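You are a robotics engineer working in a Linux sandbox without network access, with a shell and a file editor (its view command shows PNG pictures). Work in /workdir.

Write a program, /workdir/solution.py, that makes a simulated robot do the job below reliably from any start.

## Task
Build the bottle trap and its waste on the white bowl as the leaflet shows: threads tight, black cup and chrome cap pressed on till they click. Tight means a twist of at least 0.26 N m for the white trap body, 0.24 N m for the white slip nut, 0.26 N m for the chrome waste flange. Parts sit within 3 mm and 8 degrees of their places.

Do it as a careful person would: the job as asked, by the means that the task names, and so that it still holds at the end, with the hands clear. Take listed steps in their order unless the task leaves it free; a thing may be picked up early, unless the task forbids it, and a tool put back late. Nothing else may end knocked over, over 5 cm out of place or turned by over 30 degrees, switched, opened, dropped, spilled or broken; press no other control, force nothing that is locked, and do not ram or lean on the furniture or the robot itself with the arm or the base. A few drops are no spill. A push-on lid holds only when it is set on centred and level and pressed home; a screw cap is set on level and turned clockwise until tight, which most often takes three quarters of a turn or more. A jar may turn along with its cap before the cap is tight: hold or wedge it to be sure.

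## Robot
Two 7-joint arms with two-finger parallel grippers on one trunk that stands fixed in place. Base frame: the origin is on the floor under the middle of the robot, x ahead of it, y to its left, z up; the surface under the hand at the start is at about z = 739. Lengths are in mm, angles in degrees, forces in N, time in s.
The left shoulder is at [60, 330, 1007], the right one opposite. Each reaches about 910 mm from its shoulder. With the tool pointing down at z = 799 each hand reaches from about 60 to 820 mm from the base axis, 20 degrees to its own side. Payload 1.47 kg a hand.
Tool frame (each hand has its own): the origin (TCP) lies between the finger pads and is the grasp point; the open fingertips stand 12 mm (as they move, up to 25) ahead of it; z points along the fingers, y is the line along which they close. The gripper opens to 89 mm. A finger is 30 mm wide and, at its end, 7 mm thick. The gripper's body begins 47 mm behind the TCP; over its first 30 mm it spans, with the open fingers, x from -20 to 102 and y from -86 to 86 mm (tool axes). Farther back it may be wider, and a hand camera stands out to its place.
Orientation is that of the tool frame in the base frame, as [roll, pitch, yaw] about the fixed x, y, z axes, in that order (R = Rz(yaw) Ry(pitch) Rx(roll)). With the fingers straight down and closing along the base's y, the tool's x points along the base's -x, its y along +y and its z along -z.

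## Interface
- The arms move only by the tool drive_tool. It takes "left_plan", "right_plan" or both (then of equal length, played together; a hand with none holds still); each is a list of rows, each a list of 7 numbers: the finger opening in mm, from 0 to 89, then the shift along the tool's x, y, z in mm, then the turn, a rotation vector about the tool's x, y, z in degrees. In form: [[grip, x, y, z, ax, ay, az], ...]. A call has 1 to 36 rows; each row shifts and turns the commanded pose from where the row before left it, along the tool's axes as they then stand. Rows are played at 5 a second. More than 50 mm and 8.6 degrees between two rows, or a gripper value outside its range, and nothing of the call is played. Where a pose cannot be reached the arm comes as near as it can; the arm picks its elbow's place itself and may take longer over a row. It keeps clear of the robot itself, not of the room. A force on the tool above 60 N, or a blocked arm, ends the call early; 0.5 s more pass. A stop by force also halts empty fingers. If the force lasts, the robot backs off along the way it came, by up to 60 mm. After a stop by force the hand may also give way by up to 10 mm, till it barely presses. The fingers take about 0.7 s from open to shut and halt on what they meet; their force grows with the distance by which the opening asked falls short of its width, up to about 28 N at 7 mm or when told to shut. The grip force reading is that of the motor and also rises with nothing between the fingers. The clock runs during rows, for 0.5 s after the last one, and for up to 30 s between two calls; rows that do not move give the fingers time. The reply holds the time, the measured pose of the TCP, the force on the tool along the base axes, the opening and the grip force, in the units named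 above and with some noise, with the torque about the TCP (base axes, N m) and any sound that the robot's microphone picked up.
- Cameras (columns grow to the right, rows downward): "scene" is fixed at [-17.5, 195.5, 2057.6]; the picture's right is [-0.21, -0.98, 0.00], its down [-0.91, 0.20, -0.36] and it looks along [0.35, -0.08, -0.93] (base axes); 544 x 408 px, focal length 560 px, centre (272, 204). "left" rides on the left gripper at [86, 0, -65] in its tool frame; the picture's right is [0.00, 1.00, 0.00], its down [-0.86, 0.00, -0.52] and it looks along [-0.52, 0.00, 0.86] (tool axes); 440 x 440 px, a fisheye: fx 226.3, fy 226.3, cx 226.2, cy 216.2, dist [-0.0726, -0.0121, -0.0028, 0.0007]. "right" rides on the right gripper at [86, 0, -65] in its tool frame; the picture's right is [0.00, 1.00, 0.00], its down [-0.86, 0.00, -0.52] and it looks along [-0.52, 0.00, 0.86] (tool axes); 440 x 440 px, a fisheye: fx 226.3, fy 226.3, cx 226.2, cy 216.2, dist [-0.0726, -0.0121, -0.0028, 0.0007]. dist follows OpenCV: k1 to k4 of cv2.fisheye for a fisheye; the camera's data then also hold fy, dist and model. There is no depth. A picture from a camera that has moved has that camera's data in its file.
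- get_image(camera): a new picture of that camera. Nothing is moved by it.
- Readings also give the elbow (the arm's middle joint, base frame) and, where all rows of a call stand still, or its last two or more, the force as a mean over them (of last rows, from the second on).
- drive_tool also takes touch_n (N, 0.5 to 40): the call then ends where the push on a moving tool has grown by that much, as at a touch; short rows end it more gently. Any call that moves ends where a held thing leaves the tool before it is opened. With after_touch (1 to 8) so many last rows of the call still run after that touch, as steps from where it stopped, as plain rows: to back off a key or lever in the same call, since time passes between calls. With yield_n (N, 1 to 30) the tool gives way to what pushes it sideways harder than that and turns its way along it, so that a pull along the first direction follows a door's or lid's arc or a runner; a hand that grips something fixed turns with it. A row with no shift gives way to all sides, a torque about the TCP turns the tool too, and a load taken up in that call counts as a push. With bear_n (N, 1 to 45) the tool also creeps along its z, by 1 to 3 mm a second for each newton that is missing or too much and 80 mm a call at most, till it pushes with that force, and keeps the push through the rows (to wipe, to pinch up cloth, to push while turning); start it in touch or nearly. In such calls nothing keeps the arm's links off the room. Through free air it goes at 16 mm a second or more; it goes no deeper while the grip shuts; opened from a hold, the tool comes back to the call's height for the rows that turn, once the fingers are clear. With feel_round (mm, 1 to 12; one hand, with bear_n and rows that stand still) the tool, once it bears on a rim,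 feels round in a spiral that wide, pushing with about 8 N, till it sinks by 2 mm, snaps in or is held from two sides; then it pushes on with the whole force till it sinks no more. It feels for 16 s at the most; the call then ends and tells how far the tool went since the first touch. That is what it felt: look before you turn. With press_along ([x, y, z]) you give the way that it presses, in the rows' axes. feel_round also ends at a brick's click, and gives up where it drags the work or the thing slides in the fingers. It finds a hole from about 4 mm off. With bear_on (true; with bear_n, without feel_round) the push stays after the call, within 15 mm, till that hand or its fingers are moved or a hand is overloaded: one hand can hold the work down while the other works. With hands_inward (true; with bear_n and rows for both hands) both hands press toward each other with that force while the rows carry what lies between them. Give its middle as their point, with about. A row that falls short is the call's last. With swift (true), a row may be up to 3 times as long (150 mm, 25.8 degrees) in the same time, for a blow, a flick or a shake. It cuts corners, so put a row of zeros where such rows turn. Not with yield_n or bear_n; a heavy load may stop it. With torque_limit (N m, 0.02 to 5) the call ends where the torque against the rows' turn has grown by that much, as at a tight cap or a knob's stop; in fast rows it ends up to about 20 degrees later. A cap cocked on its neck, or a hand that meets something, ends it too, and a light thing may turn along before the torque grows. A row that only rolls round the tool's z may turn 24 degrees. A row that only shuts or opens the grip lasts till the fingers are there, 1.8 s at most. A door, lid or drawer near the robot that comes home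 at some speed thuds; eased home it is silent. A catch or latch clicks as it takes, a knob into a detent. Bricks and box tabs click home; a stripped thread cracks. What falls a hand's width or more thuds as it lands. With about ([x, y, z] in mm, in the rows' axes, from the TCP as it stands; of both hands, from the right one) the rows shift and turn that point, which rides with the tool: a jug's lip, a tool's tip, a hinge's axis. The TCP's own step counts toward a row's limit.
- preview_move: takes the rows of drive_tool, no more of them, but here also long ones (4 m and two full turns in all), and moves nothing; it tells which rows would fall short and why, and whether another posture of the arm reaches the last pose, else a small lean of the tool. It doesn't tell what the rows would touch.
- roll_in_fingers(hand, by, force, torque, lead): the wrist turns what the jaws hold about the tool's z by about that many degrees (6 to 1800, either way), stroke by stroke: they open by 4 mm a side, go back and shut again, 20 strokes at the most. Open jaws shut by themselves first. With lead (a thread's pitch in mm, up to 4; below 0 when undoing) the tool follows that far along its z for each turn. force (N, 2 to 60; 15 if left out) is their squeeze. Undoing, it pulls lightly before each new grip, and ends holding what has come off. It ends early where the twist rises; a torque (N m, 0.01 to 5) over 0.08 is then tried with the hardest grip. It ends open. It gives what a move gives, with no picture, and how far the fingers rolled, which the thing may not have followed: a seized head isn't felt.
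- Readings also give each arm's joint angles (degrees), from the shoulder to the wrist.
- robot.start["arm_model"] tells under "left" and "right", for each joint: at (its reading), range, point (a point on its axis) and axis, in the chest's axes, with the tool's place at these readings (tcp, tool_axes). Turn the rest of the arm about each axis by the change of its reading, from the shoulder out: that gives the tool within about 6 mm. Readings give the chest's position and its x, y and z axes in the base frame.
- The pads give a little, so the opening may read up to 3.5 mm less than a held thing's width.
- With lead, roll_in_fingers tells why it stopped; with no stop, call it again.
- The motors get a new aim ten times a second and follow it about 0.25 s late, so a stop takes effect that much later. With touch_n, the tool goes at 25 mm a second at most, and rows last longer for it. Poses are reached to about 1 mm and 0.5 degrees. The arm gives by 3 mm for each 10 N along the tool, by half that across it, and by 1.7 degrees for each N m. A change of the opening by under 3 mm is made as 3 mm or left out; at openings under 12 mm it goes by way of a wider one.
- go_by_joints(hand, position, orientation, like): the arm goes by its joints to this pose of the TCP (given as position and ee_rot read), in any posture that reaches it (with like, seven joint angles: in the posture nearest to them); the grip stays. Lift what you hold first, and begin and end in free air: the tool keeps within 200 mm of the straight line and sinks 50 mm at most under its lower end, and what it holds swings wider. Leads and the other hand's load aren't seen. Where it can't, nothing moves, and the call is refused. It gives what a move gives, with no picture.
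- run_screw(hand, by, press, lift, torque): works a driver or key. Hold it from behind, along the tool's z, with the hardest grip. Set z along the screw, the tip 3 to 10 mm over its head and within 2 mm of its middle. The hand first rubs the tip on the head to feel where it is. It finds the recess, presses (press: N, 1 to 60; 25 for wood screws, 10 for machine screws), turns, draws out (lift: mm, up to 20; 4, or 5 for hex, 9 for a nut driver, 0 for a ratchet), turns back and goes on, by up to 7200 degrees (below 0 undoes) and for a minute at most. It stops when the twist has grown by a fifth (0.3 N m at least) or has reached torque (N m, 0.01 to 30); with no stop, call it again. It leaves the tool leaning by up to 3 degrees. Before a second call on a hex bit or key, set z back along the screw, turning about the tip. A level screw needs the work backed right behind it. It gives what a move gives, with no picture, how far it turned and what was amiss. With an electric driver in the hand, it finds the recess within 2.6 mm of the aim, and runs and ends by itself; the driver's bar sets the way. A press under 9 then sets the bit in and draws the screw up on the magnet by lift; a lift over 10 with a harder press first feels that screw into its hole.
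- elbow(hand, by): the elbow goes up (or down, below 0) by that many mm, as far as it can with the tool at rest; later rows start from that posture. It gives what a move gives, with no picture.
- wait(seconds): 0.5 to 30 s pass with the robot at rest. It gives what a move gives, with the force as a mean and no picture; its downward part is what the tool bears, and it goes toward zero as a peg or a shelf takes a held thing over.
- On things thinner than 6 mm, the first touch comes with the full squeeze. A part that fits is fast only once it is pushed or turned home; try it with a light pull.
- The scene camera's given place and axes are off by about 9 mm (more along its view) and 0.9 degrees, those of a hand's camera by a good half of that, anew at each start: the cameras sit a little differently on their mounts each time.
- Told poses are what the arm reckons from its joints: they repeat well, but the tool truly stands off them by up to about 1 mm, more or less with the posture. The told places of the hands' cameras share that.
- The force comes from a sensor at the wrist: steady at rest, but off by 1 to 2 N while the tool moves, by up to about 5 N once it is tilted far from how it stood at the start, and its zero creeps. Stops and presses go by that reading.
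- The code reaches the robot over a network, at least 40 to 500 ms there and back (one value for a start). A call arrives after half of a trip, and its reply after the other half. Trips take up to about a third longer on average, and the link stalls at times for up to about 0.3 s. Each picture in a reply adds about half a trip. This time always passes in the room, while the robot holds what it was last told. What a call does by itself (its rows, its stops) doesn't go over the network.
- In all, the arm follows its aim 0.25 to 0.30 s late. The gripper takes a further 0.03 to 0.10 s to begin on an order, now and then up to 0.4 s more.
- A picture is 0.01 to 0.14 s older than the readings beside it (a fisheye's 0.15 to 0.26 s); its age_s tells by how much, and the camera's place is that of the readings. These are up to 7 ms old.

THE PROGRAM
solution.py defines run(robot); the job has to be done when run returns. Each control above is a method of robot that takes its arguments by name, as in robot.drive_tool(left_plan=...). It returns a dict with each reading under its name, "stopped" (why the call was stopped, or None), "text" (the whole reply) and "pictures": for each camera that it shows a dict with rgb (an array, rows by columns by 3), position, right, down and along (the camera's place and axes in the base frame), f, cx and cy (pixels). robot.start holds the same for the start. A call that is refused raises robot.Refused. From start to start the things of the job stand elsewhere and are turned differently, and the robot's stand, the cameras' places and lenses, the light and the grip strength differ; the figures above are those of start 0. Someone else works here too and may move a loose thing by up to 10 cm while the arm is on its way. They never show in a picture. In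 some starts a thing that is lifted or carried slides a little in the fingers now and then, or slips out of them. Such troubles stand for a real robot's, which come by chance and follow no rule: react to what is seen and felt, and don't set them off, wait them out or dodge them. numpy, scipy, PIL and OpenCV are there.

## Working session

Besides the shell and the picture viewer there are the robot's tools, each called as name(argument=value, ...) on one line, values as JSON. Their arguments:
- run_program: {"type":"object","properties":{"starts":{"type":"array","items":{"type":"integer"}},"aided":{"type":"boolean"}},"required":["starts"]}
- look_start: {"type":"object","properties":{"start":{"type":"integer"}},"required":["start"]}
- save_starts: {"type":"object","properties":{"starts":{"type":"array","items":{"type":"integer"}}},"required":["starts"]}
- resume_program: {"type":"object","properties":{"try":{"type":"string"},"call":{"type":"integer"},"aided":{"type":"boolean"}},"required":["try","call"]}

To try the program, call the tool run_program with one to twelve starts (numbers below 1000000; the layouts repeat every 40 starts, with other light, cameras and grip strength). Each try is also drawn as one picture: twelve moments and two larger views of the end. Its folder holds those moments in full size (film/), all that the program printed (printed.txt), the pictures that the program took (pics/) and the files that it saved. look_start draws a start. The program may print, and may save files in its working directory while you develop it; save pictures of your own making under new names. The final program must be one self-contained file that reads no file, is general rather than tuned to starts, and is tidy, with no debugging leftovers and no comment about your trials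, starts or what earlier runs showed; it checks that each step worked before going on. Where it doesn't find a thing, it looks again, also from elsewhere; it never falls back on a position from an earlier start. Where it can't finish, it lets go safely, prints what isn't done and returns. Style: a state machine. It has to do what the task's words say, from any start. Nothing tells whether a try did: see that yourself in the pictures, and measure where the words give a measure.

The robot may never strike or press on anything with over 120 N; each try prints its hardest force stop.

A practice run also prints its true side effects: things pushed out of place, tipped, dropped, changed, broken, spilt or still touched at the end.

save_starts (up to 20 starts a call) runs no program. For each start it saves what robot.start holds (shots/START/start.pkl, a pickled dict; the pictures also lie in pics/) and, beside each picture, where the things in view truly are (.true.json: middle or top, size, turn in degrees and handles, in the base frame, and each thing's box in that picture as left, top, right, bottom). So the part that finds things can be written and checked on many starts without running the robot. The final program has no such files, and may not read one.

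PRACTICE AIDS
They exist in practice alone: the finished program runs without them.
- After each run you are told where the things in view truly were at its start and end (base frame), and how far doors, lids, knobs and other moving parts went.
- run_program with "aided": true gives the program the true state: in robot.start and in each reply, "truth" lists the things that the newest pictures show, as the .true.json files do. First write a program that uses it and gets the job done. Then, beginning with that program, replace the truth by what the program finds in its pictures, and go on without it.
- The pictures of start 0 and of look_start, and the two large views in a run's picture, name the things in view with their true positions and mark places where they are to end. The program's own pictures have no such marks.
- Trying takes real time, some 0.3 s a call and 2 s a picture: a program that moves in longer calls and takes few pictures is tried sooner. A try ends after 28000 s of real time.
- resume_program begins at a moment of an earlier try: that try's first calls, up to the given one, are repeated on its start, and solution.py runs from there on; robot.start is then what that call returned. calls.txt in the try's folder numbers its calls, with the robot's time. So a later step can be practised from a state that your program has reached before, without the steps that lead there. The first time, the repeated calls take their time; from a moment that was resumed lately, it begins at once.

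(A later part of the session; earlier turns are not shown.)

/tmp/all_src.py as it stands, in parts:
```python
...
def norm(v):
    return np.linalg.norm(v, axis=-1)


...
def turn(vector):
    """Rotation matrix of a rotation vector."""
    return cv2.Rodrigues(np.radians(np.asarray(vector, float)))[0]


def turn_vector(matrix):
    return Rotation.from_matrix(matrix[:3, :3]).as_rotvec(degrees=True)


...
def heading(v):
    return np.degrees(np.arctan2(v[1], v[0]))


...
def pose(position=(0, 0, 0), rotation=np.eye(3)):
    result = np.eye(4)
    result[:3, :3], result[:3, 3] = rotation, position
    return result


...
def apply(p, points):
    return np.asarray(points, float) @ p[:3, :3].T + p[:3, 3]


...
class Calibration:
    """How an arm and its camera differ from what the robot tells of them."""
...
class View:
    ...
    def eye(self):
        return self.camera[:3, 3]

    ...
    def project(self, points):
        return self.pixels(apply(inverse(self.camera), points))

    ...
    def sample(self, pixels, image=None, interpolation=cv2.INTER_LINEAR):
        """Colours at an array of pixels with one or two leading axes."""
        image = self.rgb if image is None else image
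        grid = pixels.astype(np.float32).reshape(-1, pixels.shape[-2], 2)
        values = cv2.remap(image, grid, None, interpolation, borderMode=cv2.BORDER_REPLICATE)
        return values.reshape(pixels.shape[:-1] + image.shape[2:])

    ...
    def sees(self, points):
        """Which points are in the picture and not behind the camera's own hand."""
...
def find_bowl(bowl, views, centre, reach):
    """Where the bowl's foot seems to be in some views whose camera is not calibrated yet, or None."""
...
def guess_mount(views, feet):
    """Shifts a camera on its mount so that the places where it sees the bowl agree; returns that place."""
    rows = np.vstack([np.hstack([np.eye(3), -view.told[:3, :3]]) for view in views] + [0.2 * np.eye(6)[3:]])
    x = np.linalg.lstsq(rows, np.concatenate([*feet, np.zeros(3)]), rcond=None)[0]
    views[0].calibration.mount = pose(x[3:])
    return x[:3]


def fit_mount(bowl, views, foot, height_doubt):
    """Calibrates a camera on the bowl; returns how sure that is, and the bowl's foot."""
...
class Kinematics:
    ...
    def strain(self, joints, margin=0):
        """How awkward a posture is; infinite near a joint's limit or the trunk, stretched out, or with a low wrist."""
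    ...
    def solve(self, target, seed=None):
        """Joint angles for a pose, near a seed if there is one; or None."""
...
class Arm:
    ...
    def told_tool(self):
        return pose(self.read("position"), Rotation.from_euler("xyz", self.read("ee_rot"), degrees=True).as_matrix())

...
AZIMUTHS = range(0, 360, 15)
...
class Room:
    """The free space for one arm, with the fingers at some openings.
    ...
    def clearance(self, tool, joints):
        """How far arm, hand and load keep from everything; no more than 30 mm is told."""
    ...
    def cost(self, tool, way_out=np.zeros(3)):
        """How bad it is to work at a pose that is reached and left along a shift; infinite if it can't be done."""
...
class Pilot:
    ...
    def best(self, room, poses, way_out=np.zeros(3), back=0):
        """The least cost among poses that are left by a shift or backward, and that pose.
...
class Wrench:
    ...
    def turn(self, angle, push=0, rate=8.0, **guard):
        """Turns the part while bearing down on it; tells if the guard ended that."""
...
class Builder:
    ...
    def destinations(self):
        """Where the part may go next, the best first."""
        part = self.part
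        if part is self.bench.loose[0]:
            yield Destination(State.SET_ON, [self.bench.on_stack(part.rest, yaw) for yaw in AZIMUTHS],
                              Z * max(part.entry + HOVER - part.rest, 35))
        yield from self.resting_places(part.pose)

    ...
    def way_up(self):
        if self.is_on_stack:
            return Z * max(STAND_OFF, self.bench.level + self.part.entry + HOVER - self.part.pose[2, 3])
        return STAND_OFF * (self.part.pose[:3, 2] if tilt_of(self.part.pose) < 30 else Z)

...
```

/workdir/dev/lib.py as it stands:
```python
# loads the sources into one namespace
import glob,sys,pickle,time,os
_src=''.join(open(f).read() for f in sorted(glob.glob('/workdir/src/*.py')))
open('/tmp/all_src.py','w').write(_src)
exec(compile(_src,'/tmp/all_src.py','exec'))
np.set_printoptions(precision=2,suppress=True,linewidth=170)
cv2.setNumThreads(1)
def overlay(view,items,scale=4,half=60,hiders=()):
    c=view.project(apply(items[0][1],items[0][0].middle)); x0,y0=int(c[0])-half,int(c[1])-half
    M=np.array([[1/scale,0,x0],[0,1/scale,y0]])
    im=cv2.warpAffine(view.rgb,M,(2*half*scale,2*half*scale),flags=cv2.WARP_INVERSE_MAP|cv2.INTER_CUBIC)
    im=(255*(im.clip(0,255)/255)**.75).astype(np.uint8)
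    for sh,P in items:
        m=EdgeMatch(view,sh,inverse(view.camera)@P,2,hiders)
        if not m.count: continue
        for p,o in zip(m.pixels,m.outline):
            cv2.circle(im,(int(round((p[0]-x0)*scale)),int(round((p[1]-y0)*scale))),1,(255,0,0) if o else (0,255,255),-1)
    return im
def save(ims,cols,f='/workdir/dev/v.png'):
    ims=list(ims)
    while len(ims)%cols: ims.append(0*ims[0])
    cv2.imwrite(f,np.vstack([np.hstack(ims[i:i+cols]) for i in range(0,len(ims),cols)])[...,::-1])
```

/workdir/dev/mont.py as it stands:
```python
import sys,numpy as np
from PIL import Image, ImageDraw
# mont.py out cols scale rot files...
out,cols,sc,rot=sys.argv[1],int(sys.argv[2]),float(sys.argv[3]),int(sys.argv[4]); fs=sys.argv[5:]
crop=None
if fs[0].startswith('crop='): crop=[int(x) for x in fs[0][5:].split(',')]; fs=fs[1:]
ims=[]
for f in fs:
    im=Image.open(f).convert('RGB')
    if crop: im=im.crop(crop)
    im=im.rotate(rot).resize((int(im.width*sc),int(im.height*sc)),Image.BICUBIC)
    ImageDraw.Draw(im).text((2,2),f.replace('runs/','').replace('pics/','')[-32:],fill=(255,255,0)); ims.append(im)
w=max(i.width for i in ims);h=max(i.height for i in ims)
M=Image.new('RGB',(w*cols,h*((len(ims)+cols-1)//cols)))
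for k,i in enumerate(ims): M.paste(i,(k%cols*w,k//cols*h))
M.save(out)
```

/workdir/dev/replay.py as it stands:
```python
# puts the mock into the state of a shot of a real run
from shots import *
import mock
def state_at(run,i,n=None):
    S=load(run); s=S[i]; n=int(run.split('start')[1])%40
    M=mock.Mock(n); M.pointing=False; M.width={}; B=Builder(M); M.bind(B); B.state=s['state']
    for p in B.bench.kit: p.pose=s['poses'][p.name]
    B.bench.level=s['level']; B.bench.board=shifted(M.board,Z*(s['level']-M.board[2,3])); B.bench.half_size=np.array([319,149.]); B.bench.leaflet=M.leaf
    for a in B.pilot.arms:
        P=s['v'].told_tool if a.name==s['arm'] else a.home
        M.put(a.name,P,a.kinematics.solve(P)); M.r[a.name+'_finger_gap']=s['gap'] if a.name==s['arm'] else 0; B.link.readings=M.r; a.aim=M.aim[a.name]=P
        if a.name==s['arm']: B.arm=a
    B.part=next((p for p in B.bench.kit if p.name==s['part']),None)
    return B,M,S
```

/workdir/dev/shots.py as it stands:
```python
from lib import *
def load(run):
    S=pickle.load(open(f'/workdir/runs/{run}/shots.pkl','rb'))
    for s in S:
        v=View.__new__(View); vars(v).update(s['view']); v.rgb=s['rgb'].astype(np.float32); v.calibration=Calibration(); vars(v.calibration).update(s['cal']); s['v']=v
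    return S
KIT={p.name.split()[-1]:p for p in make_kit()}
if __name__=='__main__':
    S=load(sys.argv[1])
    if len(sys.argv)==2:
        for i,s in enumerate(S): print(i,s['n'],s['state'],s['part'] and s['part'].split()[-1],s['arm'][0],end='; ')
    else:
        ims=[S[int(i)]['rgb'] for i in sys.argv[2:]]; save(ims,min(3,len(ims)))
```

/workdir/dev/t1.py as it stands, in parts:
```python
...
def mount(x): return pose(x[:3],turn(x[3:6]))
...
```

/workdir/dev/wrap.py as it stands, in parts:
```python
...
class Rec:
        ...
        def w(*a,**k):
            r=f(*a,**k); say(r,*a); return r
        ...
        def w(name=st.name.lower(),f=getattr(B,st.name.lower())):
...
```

```bash
cd /workdir; for n in 0 1 3 9 13 17 22 28 36; do echo "--- $n: $(grep -m1 'turn<screw_body' runs/022_start$n/log.txt | cut -c30-110)"; grep "twist" runs/022_start$n/log.txt | awk '$4>1100{printf "%s:%s ",$4,$2}' | cut -c1-420; echo; grep "outlet " runs/022_start$n/log.txt | grep -v == | grep -v "^    \." | tail -1| cut -c1-150; done; grep -l bear_n dev/*.py
```

```text
--- 0: ody 36 [538.7 106.6 885.9] F [ 0.2 -0.1 15.5] Tz -0.11 g 41.2  j3=-2
1135:-0.00 1139:0.24 1141:0.17 1143:0.21 1145:0.15 1147:0.18 1149:0.18 1151:0.16 1153:0.20 1155:0.23 1157:0.21 1159:0.20 1161:0.17 1163:0.17 1165:0.17 1167:0.20 1169:0.20 1171:0.09 1175:0.29 1177:0.25 1179:0.18 1181:0.17 1183:0.21 1185:0.17 1187:0.23 1189:0.20 1191:0.19 1193:0.23 1195:0.20 1197:0.18 1199:0.21 

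   outlet 0.75 yaw 187 true [526.0, 104.0, 834.0] z43 yaw-172 t0 bowl yaw96 t0 body yaw-172
--- 1: ody 36 [535.1  88.8 884.2] F [ 1.  -0.5 16.1] Tz -0.22 g 41.6  j3=-3
1134:-0.00 1138:0.25 1140:0.30 1142:0.31 1144:0.37 1146:0.47 1146:-0.01 1434:0.00 

   outlet 0.77 yaw 295 true [542.0, 76.0, 832.0] z43 yaw-65 t0 bowl yaw-149 t0 body yaw-65
--- 3: ody 25 [670.7  66.9 889.5] F [ 0.6 -0.2 17.6] Tz -0.14 g 41.3  j3=14
1129:-0.00 1129:0.01 1130:0.00 1130:-0.00 1132:-0.00 1132:-0.00 1134:-0.01 1134:-0.01 1136:0.01 

   outlet 0.86 yaw 263 true [669.0, 52.0, 838.0] z44 yaw-97 t0 bowl yaw96 t0 body yaw-97
--- 9: ody 36 [450.9 -87.8 893.3] F [-1.4  0.  18.3] Tz -0.12 g 42.0  j3=16
1135:0.01 1139:0.27 1141:0.35 1143:0.36 1145:0.34 1147:0.35 1149:0.38 1151:0.40 1153:0.37 1155:0.40 1157:0.37 1157:-0.00 

   outlet 0.67 yaw 40 true [462.0, -79.0, 842.0] z43 yaw38 t0 bowl yaw26 t0 body yaw38
--- 13: ody 36 [513.6 -36.8 894.9] F [-0.6 -1.4 19.5] Tz -0.22 g 42.1  j3=7
1124:0.01 1128:0.33 1130:0.34 1132:0.42 1132:-0.02 

   outlet 0.68 yaw 60 true [519.0, -25.0, 840.0] z43 yaw60 t0 bowl yaw61 t0 body yaw60
--- 17: ody 13 [500.  -46.2 891.9] F [ 1.2  0.5 19.9] Tz -0.27 g 41.6  j3=-18
1123:-0.01 1127:0.35 1129:0.36 1131:0.38 1133:0.46 1133:0.01 

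   outlet 0.69 yaw 59 true [506.0, -34.0, 837.0] z43 yaw60 t0 bowl yaw156 t0 body yaw60
--- 22: ody 36 [492.6 -77.3 898.1] F [ 0.2  1.1 20.1] Tz -0.18 g 41.2  j3=4
1120:-0.00 1124:0.33 1126:0.38 1128:0.40 1130:0.40 1132:0.44 1132:0.02 

   outlet 0.72 yaw 61 true [500.0, -66.0, 844.0] z44 yaw61 t0 bowl yaw-19 t0 body yaw61
--- 28: ody 18 [672.4 -34.2 886.3] F [ 1.6  1.1 21.5] Tz -0.24 g 41.6  j3=-26
1124:0.00 1124:0.01 1125:0.00 1125:0.00 1125:-0.00 1125:0.00 1126:-0.00 1126:0.00 1127:-0.00 

   outlet 0.66 yaw 259 true [670.0, -47.0, 831.0] z44 yaw-102 t0 bowl yaw34 t0 body yaw-102
--- 36: ody 36 [577.5  -1.2 886.8] F [ 0.3  0.3 16.1] Tz -0.06 g 41.2  j3=4
1131:0.01 1135:0.02 1139:0.02 1143:0.00 1147:0.04 1151:0.02 1151:0.01 1155:-0.02 1159:0.32 1161:0.34 1163:0.34 1165:0.39 1167:0.34 1169:0.46 

   outlet 0.75 yaw 215 true [567.0, -9.0, 835.0] z44 yaw-146 t0 bowl yaw152 t0 body yaw-146
dev/e14.py
dev/e15.py
```

```bash
cd /workdir/dev; python3 - <<'E'
from shots import *
for n in (0,1,9,13,17,22,36):
    S=load('022_start%d'%n); s=next(s for s in S if s['state']=='check' and 'body' in s['part'])
    print(n,round(heading(s['poses']['white trap body'][:3,0])),s['T']['white trap body']['yaw'])
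E
grep -n "bear_n" e14.py e15.py x0.py | cut -c1-260; sed -n '/change_hold/,/== check/p' ../runs/022_start0/log.txt | grep -v twist | cut -c1-120 | head -14
```

```text
0 -165 -172.0
1 -60 -65.0
9 45 38.0
13 60 60.0
17 60 60.0
22 60 61.0
36 -140 -146.0
e14.py:53:        r=R.play([R.aim]*3,bear_n=6,feel_round=3); zrep(R,'felt')
e15.py:59:        r=R.play([R.aim]*3,bear_n=6,feel_round=3); zrep(R,'felt')
    . 211 382s l set_grip<change_hold 1 [539.4 106.4 881.6] F [-0.7  0.2 -0.2] Tz 0.00 g 66.0  j3=10
    . 212 385s l reach_in<descend 10 [539.4 106.4 833.2] F [-0.5  0.1  0. ] Tz 0.00 g 66.0  j3=9
    . 213 387s l set_grip<_bear 1 [539.4 106.5 833.3] F [-0.3  0.   0.2] Tz -0.01 g 52.8  j3=9
    . 214 390s l _bear<turn 9 [539.4 106.3 829. ] F [ 0.2  0.3 38. ] Tz 0.01 g 52.8  j3=9
    . 215 391s l turn<nip 1 [539.4 106.6 829. ] F [-0.9 -0.2 40.3] Tz 0.24 g 52.8  j3=10
    . 216 392s l turn<nip 1 [539.3 106.4 829. ] F [-0.2 -0.4 38.5] Tz 0.17 g 52.8  j3=10
    . 217 393s l turn<nip 1 [539.3 106.5 829. ] F [-1.  -0.1 40. ] Tz 0.21 g 52.8  j3=10
    . 218 394s l turn<nip 1 [539.2 106.4 829. ] F [-0.3  0.2 38.6] Tz 0.15 g 52.8  j3=11
    . 219 395s l turn<nip 1 [539.2 106.5 829. ] F [-0.3  0.4 38.9] Tz 0.18 g 52.8  j3=11
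    . 220 396s l turn<nip 1 [539.3 106.4 829. ] F [-1.8  0.8 39.5] Tz 0.18 g 52.8  j3=11
    . 221 396s l turn<nip 1 [539.3 106.7 829. ] F [-0.7 -0.1 39. ] Tz 0.16 g 52.8  j3=12
    . 222 397s l turn<nip 1 [539.4 106.7 829. ] F [-1.9  1.1 40.1] Tz 0.20 g 52.8  j3=14
    . 223 398s l turn<nip 1 [539.4 106.7 829. ] F [-1.5  1.1 40.4] Tz 0.23 g 52.8  j3=15
    . 224 399s l turn<nip 1 [539.3 106.5 829. ] F [-0.2  0.  39. ] Tz 0.21 g 52.8  j3=15
```

```bash
cd /workdir; python3 dev/mont.py dev/v.png 2 1.5 0 $(ls runs/022_start0/film/* | sed -n '7,8p') 2>&1 | tail -1; ls runs/022_start0/film | head -20
```

```text
00_0s.png
01_29s.png
02_54s.png
03_78s.png
04_101s.png
05_130s.png
06_182s.png
07_225s.png
08_279s.png
09_350s.png
10_440s.png
11_532s.png
```

```bash
cd /workdir; grep -v "^    \." runs/022_start31/log.txt | grep -v "see_load" | cut -c1-150 | sed -n '1,7p;10,50p'; for n in 0 1 3 6 9 13 17 22 24 28 31 36; do echo "$n: $(sed -n '/== press seal/,/== choose/p' runs/022_start$n/log.txt | grep 'TOUCH\|bear<\|pressed\|find_on' | sed -E 's/.* ([0-9.]+ ?)\] F \[.* ([0-9.-]+ ?)\] Tz.* g ([0-9.]+).*/\1:\2/; s/.*pressed seal//; s/clicks 0//; s/.*\] (z[0-9]+).*/\1/' | tr '\n' ' ')"; done
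```

```text
== calibrate - 0 0s real 0
   mount 0.68 [-0.2  6.5  0.2] [ 1.  -0.2 -0.7] true [660.0, -37.0, 779.0] z1 yaw-84 t0 err [-6.6  5.7  4. ] t0.0 yaw0
   pressed bowl -3.7 clicks 0
   mount 0.69 [-1.1 -0.4  3. ] [ 0.3  0.3 -0.4] true [660.0, -37.0, 779.0] z-4 yaw-83 t0 err [-4.1  2.3  0.3] t0.0 yaw0
   mount 0.90 [-3.6  2.7  5.3] [-0.2  0.1  0.1] true [660.0, -37.0, 779.0] z-3 yaw-83 t0 err [ 0.1 -1.2  0.5] t0.0 yaw0
   pressed bowl -0.2 clicks 0
   mount 0.90 [-3.6  2.5  5.4] [-0.2  0.1  0.1] true [660.0, -37.0, 779.0] z-0 yaw-83 t0 err [ 0.2 -1.2  0.2] t0.0 yaw0
== survey - 68 105s real 127
   found seal true [735.0, 43.0, 756.0] z-0 yaw44 t0 err [-3.8  1.9 -0.2] t0.0 yaw-0
   found body true [686.0, 312.0, 771.0] z-24 yaw37 t85 err [ 165.8 -304.7    2.4] t106.3 yaw14 bowl yaw-83 t0 body yaw37
   found pipe true [623.0, 21.0, 799.0] z-0 yaw-116 t0 err [-4.   3.4 -0.2] t0.0 yaw0
   found washer true [527.0, 187.0, 756.0] z-0 yaw-176 t0 err [-3.5  3.3  3. ] t2.2 yaw0
   found nut true [481.0, -142.0, 761.0] z-0 yaw63 t0 err [-3.9  2.8  0.3] t0.0 yaw45 bowl yaw-83 t0 body yaw37
   found cup true [572.0, -431.0, 765.0] z-9 yaw120 t0 err [-4.9  2.8  0.3] t0.0 yaw0
   found gasket true [751.0, -105.0, 757.0] z-0 yaw-65 t0 err [-4.1  2.4 -0.2] t0.0 yaw-90
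   found flange true [630.0, -175.0, 767.0] z-0 yaw162 t0 err [-4.4  2.   0.3] t0.0 yaw0
   found catcher true [557.0, -187.0, 773.0] z-0 yaw73 t0 err [-4.7  2.3  0.3] t0.0 yaw0
   found cap true [543.0, -320.0, 760.0] z-0 yaw-34 t0 err [-5.   1.9  0.8] t0.0 yaw0
== choose - 107 152s real 196
== locate seal 107 152s real 196
   refine seal 0.68 true [735.0, 43.0, 756.0] z-0 yaw44 t0 err [-4.4  3.  -0.2] t0.0 yaw-0
   fit is_at seal 0.40 moved [-0.1 -1.   0. ] true [735.0, 43.0, 756.0] z-0 yaw44 t0 err [-4.5  2.  -0.2] t0.0 yaw-0
== grasp seal 114 171s real 216
   fit is_at seal 0.00 moved [0. 0. 0.] true [735.0, 43.0, 756.0] z-0 yaw44 t0 err [-4.4  3.  -0.2] t0.0 yaw-0
GRASP: the green bowl seal has moved
== recover seal 117 177s real 224
== choose seal 117 177s real 224
== locate seal 117 177s real 224
   refine seal 0.65 true [735.0, 43.0, 756.0] z-0 yaw44 t0 err [-4.6  1.3  2.5] t2.0 yaw-0
   fit is_at seal 0.26 moved [ 0.2 -0.6  0. ] true [735.0, 43.0, 756.0] z-0 yaw44 t0 err [-4.4  0.8  2.5] t2.0 yaw-0
   found seal true [735.0, 43.0, 756.0] z-0 yaw44 t0 err [-3.6  1.3  6.5] t8.3 yaw-135
   fit is_at seal 0.65 moved [ 0.2 -0.4 -0. ] true [735.0, 43.0, 756.0] z-0 yaw44 t0 err [-3.4  0.9  6.5] t8.3 yaw-135
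== grasp seal 123 187s real 238
   fit is_at seal 0.72 moved [ 1.1  0.6 -0. ] true [735.0, 43.0, 756.0] z-0 yaw44 t0 err [-2.5  1.9  6.5] t8.3 yaw-135
   refine seal 0.68 true [735.0, 43.0, 756.0] z-0 yaw44 t0 err [-3.2  1.5  6.3] t5.9 yaw-135
   load left lean 0 State.SET_ON
== set_on seal 131 200s real 256
   support 0.62 [0.7 1.7 0.1] true [660.0, -37.0, 779.0] z-0 yaw-83 t0 err [-3.4  4.   0.4] t0.0 yaw0
   support 0.65 [0.1 0.6 0.2] true [660.0, -37.0, 779.0] z-0 yaw-83 t0 err [-3.3  4.6  0.4] t0.0 yaw-0
== press seal 156 230s real 321
   pressed seal -0.3 clicks 0
== check seal 170 255s real 379
   fit find_on_stack seal 0.89 moved [-2.  -2.2  0. ] true [659.0, -37.0, 806.0] z50 yaw15 t0 err [-4.3  2.5 -0.2] t0.4 yaw-0
== choose seal 176 262s real 389
== locate pipe 176 262s real 389
   refine pipe 0.89 true [623.0, 21.0, 799.0] z-0 yaw-116 t0 err [-3.6  2.6 -0.2] t0.0 yaw0
   fit is_at pipe 0.89 moved [ 0.2 -0.1 -0. ] true [623.0, 21.0, 799.0] z-0 yaw-116 t0 err [-3.4  2.6 -0.2] t0.0 yaw0
== grasp pipe 183 272s real 403
0: 835.3:0.4 834.4:15.8 830.5:24.8 831.2:2.4 831.2:2.3  0.0  z49 
1: 830.3:0.6 829.6:15.4 829.1:29.3 830. :2.2  -0.4  z49 
3: 835.1:1.2 833.7:16.3 833. :30.2 834.9:1.2 834.9:3.3  -1.3  z50 
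6: 834.4:0.8 833.9:16.2 833.5:28.7 834.4:1.8 834.1:2.5  -0.1  z49 
9: 842.5:0.8 835.5:8.3 834.7:19.3 834.8:36.3 835.9:4.6  -3.1  z52 z52 842.3:0.7 838.3:11.1 837.6:18.3 837.2:31.  838.6:2.7  -0.8  z49 
13: 839.6:0.7 837.2:13.7 836.9:30.  837.7:3.  837.7:2.4  0.1  z49 
17: 838.6:0.8 836.3:14.1 833.5:25.9 834.3:2.5  -0.3  z49 
22: 845.6:0.2 842.7:13.1 840.1:27.  840.9:2.1 840.7:2.9  -0.0  z50 
24: 842.7:0.5 840.7:15.  840.2:29.5 841.2:1.9  -0.4  z49 
28: 831.2:1.7 828.4:15.2 827.6:30.  828.3:3.5  -0.1  z50 
31: 840.9:0.1 834.7:6.6 833.5:15.  833. :28.4 834. :2.1  -0.3  z50 
36: 836.7:0.4 834.2:14.5 830.9:26.7 832.6:-0.3 832.5:2.2  -1.0  z50 
```

```bash
cd /workdir; for n in 0 1 3 6 9 13 17 22 24 28 31 36; do echo "$n: $(grep '   mount' runs/022_start$n/log.txt | sed -E 's/   mount ([0-9.]+).*err (\[.*\]).*/\1 \2/' | tr '\n' ' ')"; done; cd dev; cat > t11.py <<'E'
from shots import *
bowl=KIT['bowl']
def calib(run,k,verbose=True):
    S=load(run)[7*k:7*k+7]; V=[s['v'] for s in S]; c=Calibration(); c.white=np.percentile(V[2].rgb,85,axis=(0,1))
    for v in V: v.calibration=c
    t=np.array(S[-1]['T']['white trap bowl']['centre'])-Z*28
    foot=find_bowl(bowl,V[1:3],np.array([550,0,748.]),(230,230)); feet=[]
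    for i in range(4):
        c.mount=np.eye(4); feet.append(find_bowl(bowl,[V[3+i]],foot,(35,35))); foot=guess_mount(V[3:4+i],feet)
        if verbose: print('  eye',V[3+i].eye-t,'x',V[3+i].told_tool[:3,0],'foot',feet[-1]-t,'->',foot-t,c.mount[:3,3])
    for i in range(4):
        sc,foot=fit_mount(bowl,V[3:]+V[:3],foot,9); print('  %.2f'%sc,foot-t,c.mount[:3,3],turn_vector(c.mount))
    return V,foot
if __name__=='__main__':
    V,foot=calib('022_start31',0); calib('022_start24',1)
    save([overlay(v,[(bowl.shape,pose(foot))],3,60) for v in V[3:]],4)
E
OMP_NUM_THREADS=1 python3 t11.py
```

```text
0: 0.80 [0.3 0.6 1.1] 0.80 [0.3 0.6 0.9] 0.89 [ 0.4 -0.3  0.9] 0.90 [ 0.4 -0.3  0.3] 
1: 0.91 [-0.2  0.4  1.4] 0.91 [-0.2  0.4  0.7] 0.90 [-0.   0.9  0.2] 0.90 [0.  0.9 1.4] 
3: 0.90 [-0.6  1.6  4.5] 0.90 [0.4 1.1 0.3] 0.89 [ 0.8  1.  -2.5] 0.91 [ 0.2 -0.4  0.2] 
6: 0.89 [ 0.3 -0.6  0.7] 0.90 [ 0.3 -0.6  0.5] 0.86 [ 0.1 -0.7  0.3] 0.87 [-1.1  0.3  0.6] 
9: 0.92 [ 0.2 -0.3 -5.8] 0.92 [ 0.3 -0.3  0.6] 0.81 [-0.1 -0.3  2.5] 0.81 [-0.1 -0.3  0.1] 
13: 0.85 [1.2 0.2 2. ] 0.86 [1.2 0.2 0.8] 0.88 [ 0.7 -0.2 -1.6] 0.87 [ 0.8 -0.2  1. ] 
17: 0.91 [0.8 0.7 3. ] 0.90 [0.8 0.7 0.5] 0.84 [ 0.1 -1.2  2.1] 0.84 [ 0.1 -1.2  0.7] 
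22: 0.91 [ 0.   0.3 -0.4] 0.91 [0.  0.3 0.4] 0.88 [-1.2 -0.4 -2. ] 0.88 [-1.2 -0.4  0. ] 
24: 0.89 [-0.5  0.7  1.8] 0.89 [-0.3  0.6  1.1] 0.78 [ 0.   1.2 -1.4] 0.79 [-0.5  0.9  0.6] 
28: 0.90 [-0.8  0.6  1.4] 0.90 [0.5 0.5 0.4] 0.87 [ 1.9  0.9 -5.4] 0.89 [0.5 0.3 0.7] 
31: 0.68 [-6.6  5.7  4. ] 0.69 [-4.1  2.3  0.3] 0.90 [ 0.1 -1.2  0.5] 0.90 [ 0.2 -1.2  0.2] 
36: 0.78 [ 0.4 -0.4 -1.4] 0.79 [ 0.4 -0.4  0.4] 0.91 [ 0.3 -0.4  2.1] 0.91 [ 0.3 -0.4  0.8] 
  eye [ 23.6 -12.8 268.7] x [ 0.84 -0.48  0.26] foot [-4.24  3.93  6.27] -> [-4.24  3.93  6.27] [0. 0. 0.]
  eye [-78.97  84.51 183.03] x [-0.47  0.85 -0.22] foot [ -4.32  23.46 -17.68] -> [-7.2  12.99 -6.27] [-6.26  8.46  5.11]
  eye [-89.17 -29.84 238.37] x [-0.5  -0.87  0.  ] foot [2.01 3.57 5.66] -> [-2.05 11.74 -0.88] [-0.24  7.25  3.03]
  eye [ 44.6   35.08 213.47] x [0.98 0.02 0.22] foot [-5.34  2.08  5.84] -> [-4.08  9.49  0.63] [-2.05  5.17  1.97]
  0.68 [-6.55  5.74  4.02] [-0.24  6.52  0.23] [ 0.95 -0.18 -0.66]
  0.74 [-4.78  2.43  8.26] [-0.11  4.33 -3.92] [ 0.91  0.21 -0.53]
  0.83 [-2.12  1.08  9.4 ] [ 0.16  0.39 -4.32] [ 0.66  0.42 -0.61]
  0.86 [-2.04  1.04  7.8 ] [-0.24 -0.83 -2.46] [ 0.48  0.51 -0.62]
  eye [ 22.4  17.  256.7] x [0.84 0.48 0.26] foot [-4.36 -5.49 -4.14] -> [-4.36 -5.49 -4.14] [ 0. -0. -0.]
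  eye [ -79.22 -103.23  171.96] x [-0.47 -0.85 -0.21] foot [ 1.2  10.49 -3.13] -> [ 0.47  1.77 -3.24] [-3.75 -6.56 -3.93]
  eye [-114.15   29.62  177.56] x [-0.85  0.51 -0.14] foot [ 9.2   0.99 -1.96] -> [ 0.6   1.73 -3.44] [-3.75 -6.63 -4.  ]
  eye [ 43.96  32.85 215.47] x [0.84 0.48 0.26] foot [-3.47 -5.65 -4.57] -> [ 0.72  1.64 -3.3 ] [-3.87 -6.56 -3.88]
  0.78 [ 0.06  1.19 -1.47] [-4.23 -4.53 -5.64] [0.29 0.05 0.76]
  0.79 [-0.16  1.06 -0.6 ] [-3.88 -3.49 -6.61] [ 0.42 -0.06  0.87]
  0.79 [-0.33  0.99  0.1 ] [-3.9  -2.99 -7.26] [ 0.46 -0.05  0.87]
  0.79 [-0.39  0.94  0.5 ] [-3.91 -2.66 -7.52] [ 0.51 -0.05  0.87]
```

View /workdir/dev/v.png

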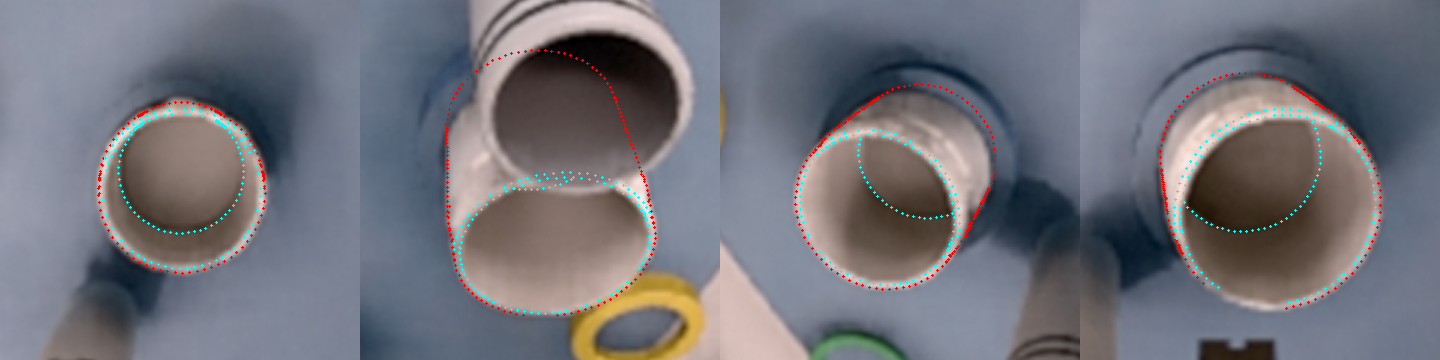

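```bash
cd /workdir/dev; cat > t8.py <<'E'
from replay import *
def why(B):
    part=B.part; print(part.name,part.middle,part.pose[:3,2])
    for hold in part.holds:
        for lean in hold.leans:
            for arm in B.pilot.arms:
                room=Room(B.bench,arm,(hold.clear,hold.width),[part]); out=[]
                for az in AZIMUTHS:
                    tool=part.pose@hold.tool(az,lean)
                    if tool[2,2]<-.3 and abs(tool[2,1])<.45:
                        q=arm.kinematics.solve(tool)
                        if q is not None: out.append('%d:s%.2f c%.0f st%.1f C%.1f'%(az,tool[2,1],room.clearance(tool,q),arm.kinematics.strain(q,4),room.cost(tool,B.way_up())))
                if out:
                    d=next(B.destinations()); r2=Room(B.bench,arm,(hold.clear,hold.width),[part,*B.bench.stack],[part])
                    print(' ',lean,arm.name[0],'dest %.1f'%B.pilot.best(r2,d.places@hold.tool(90,lean),d.way_out)[0],' | '.join(out[:5]))
if __name__=='__main__':
  for r,k in (('6',2),('24',2),('0',4),('9',4)):
    B,M,S=state_at('022_start'+r,-1)
    B.bench.stack=B.bench.kit[:k]; B.part=B.bench.kit[k]; why(B)
E
OMP_NUM_THREADS=1 python3 t8.py
```

```text
white trap body [758.91 283.24 768.51] [ 0.15 -0.91 -0.4 ]
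  75 l dest 1.0 120:s-0.24 c-657 stinf Cinf
  86 l dest 2.6 120:s-0.24 c-607 st1.7 Cinf
  -75 l dest 1.3 300:s0.24 c-657 stinf Cinf
  -86 l dest 1.6 300:s0.24 c-607 st2.4 Cinf
  100 l dest 3.1 120:s-0.24 c-539 st0.7 Cinf
  -100 l dest inf 300:s0.24 c-539 st1.3 Cinf
  115 l dest inf 105:s0.00 c-254 st2.4 Cinf | 120:s-0.24 c-438 st0.4 Cinf
  -115 l dest inf 285:s-0.00 c-254 st2.6 Cinf | 300:s0.24 c-438 st0.6 Cinf
white trap body [756.81 255.27 780.55] [ 0.39 -0.89 -0.23]
  100 l dest 3.0 120:s-0.22 c-44 st1.0 Cinf
  -100 l dest inf 300:s0.22 c-44 st1.8 Cinf
  115 l dest inf 105:s0.03 c5 st2.0 C6.3 | 120:s-0.22 c-149 st0.3 Cinf
  -115 l dest inf 285:s-0.03 c0 st2.4 Cinf | 300:s0.22 c-149 st0.7 Cinf
blue cone washer [361.94 342.15 753.4 ] [-0.  0.  1.]
  45 l dest 1.2 60:s0.00 c25 st4.4 C4.8 | 75:s0.00 c25 st2.5 C2.8 | 90:s0.00 c25 st1.6 C1.9 | 105:s0.00 c25 st1.5 C1.8 | 120:s0.00 c25 st1.5 C1.8
  45 r dest 1.2 15:s0.00 c25 st4.2 C4.5 | 30:s0.00 c25 st2.7 C3.0 | 45:s0.00 c25 st3.5 C3.8 | 60:s0.00 c25 st4.7 Cinf | 90:s0.00 c25 st3.0 C3.3
blue cone washer [353.52  59.71 761.12] [0. 0. 1.]
  45 l dest 1.3 0:s-0.00 c25 st1.4 C1.9 | 15:s-0.00 c25 st1.4 C1.9 | 30:s-0.00 c25 st1.4 C1.9 | 45:s-0.00 c25 st1.5 C2.0 | 60:s-0.00 c25 st1.7 C2.1
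  45 r dest 1.3 0:s-0.00 c25 st1.3 C2.1 | 15:s-0.00 c25 st1.5 C2.4 | 30:s-0.00 c25 stinf Cinf | 75:s-0.00 c25 stinf Cinf | 90:s0.00 c25 st2.1 C2.4
```

```bash
cd /workdir/dev; cat > t12.py <<'E'
from shots import *
ims=[]
for n in (0,1,3,6,9,13,17,22,24,28,36,31):
    S=load('022_start%d'%n); V=[s['v'] for s in S if s['state']=='survey']; T=S[-1]['T']; b=T['trap parts board']; B=pose([*b['centre'][:2],S[-1]['level']],turn(Z*b['yaw']))
    pts=apply(B,np.dstack(np.meshgrid(np.arange(-330,330,2.),np.arange(160,-160,-2.),16)))
    W=[v.sees(pts)/norm(pts-v.eye)**12 for v in V]; im=sum(v.sample(v.project(pts))*w[...,None] for v,w in zip(V,W))/sum(W)[...,None]
    ims.append((255*(im.clip(0,255)/255)**.7).astype(np.uint8))
save(ims,4)
E
OMP_NUM_THREADS=1 python3 t12.py
```

```text
(no output)
```

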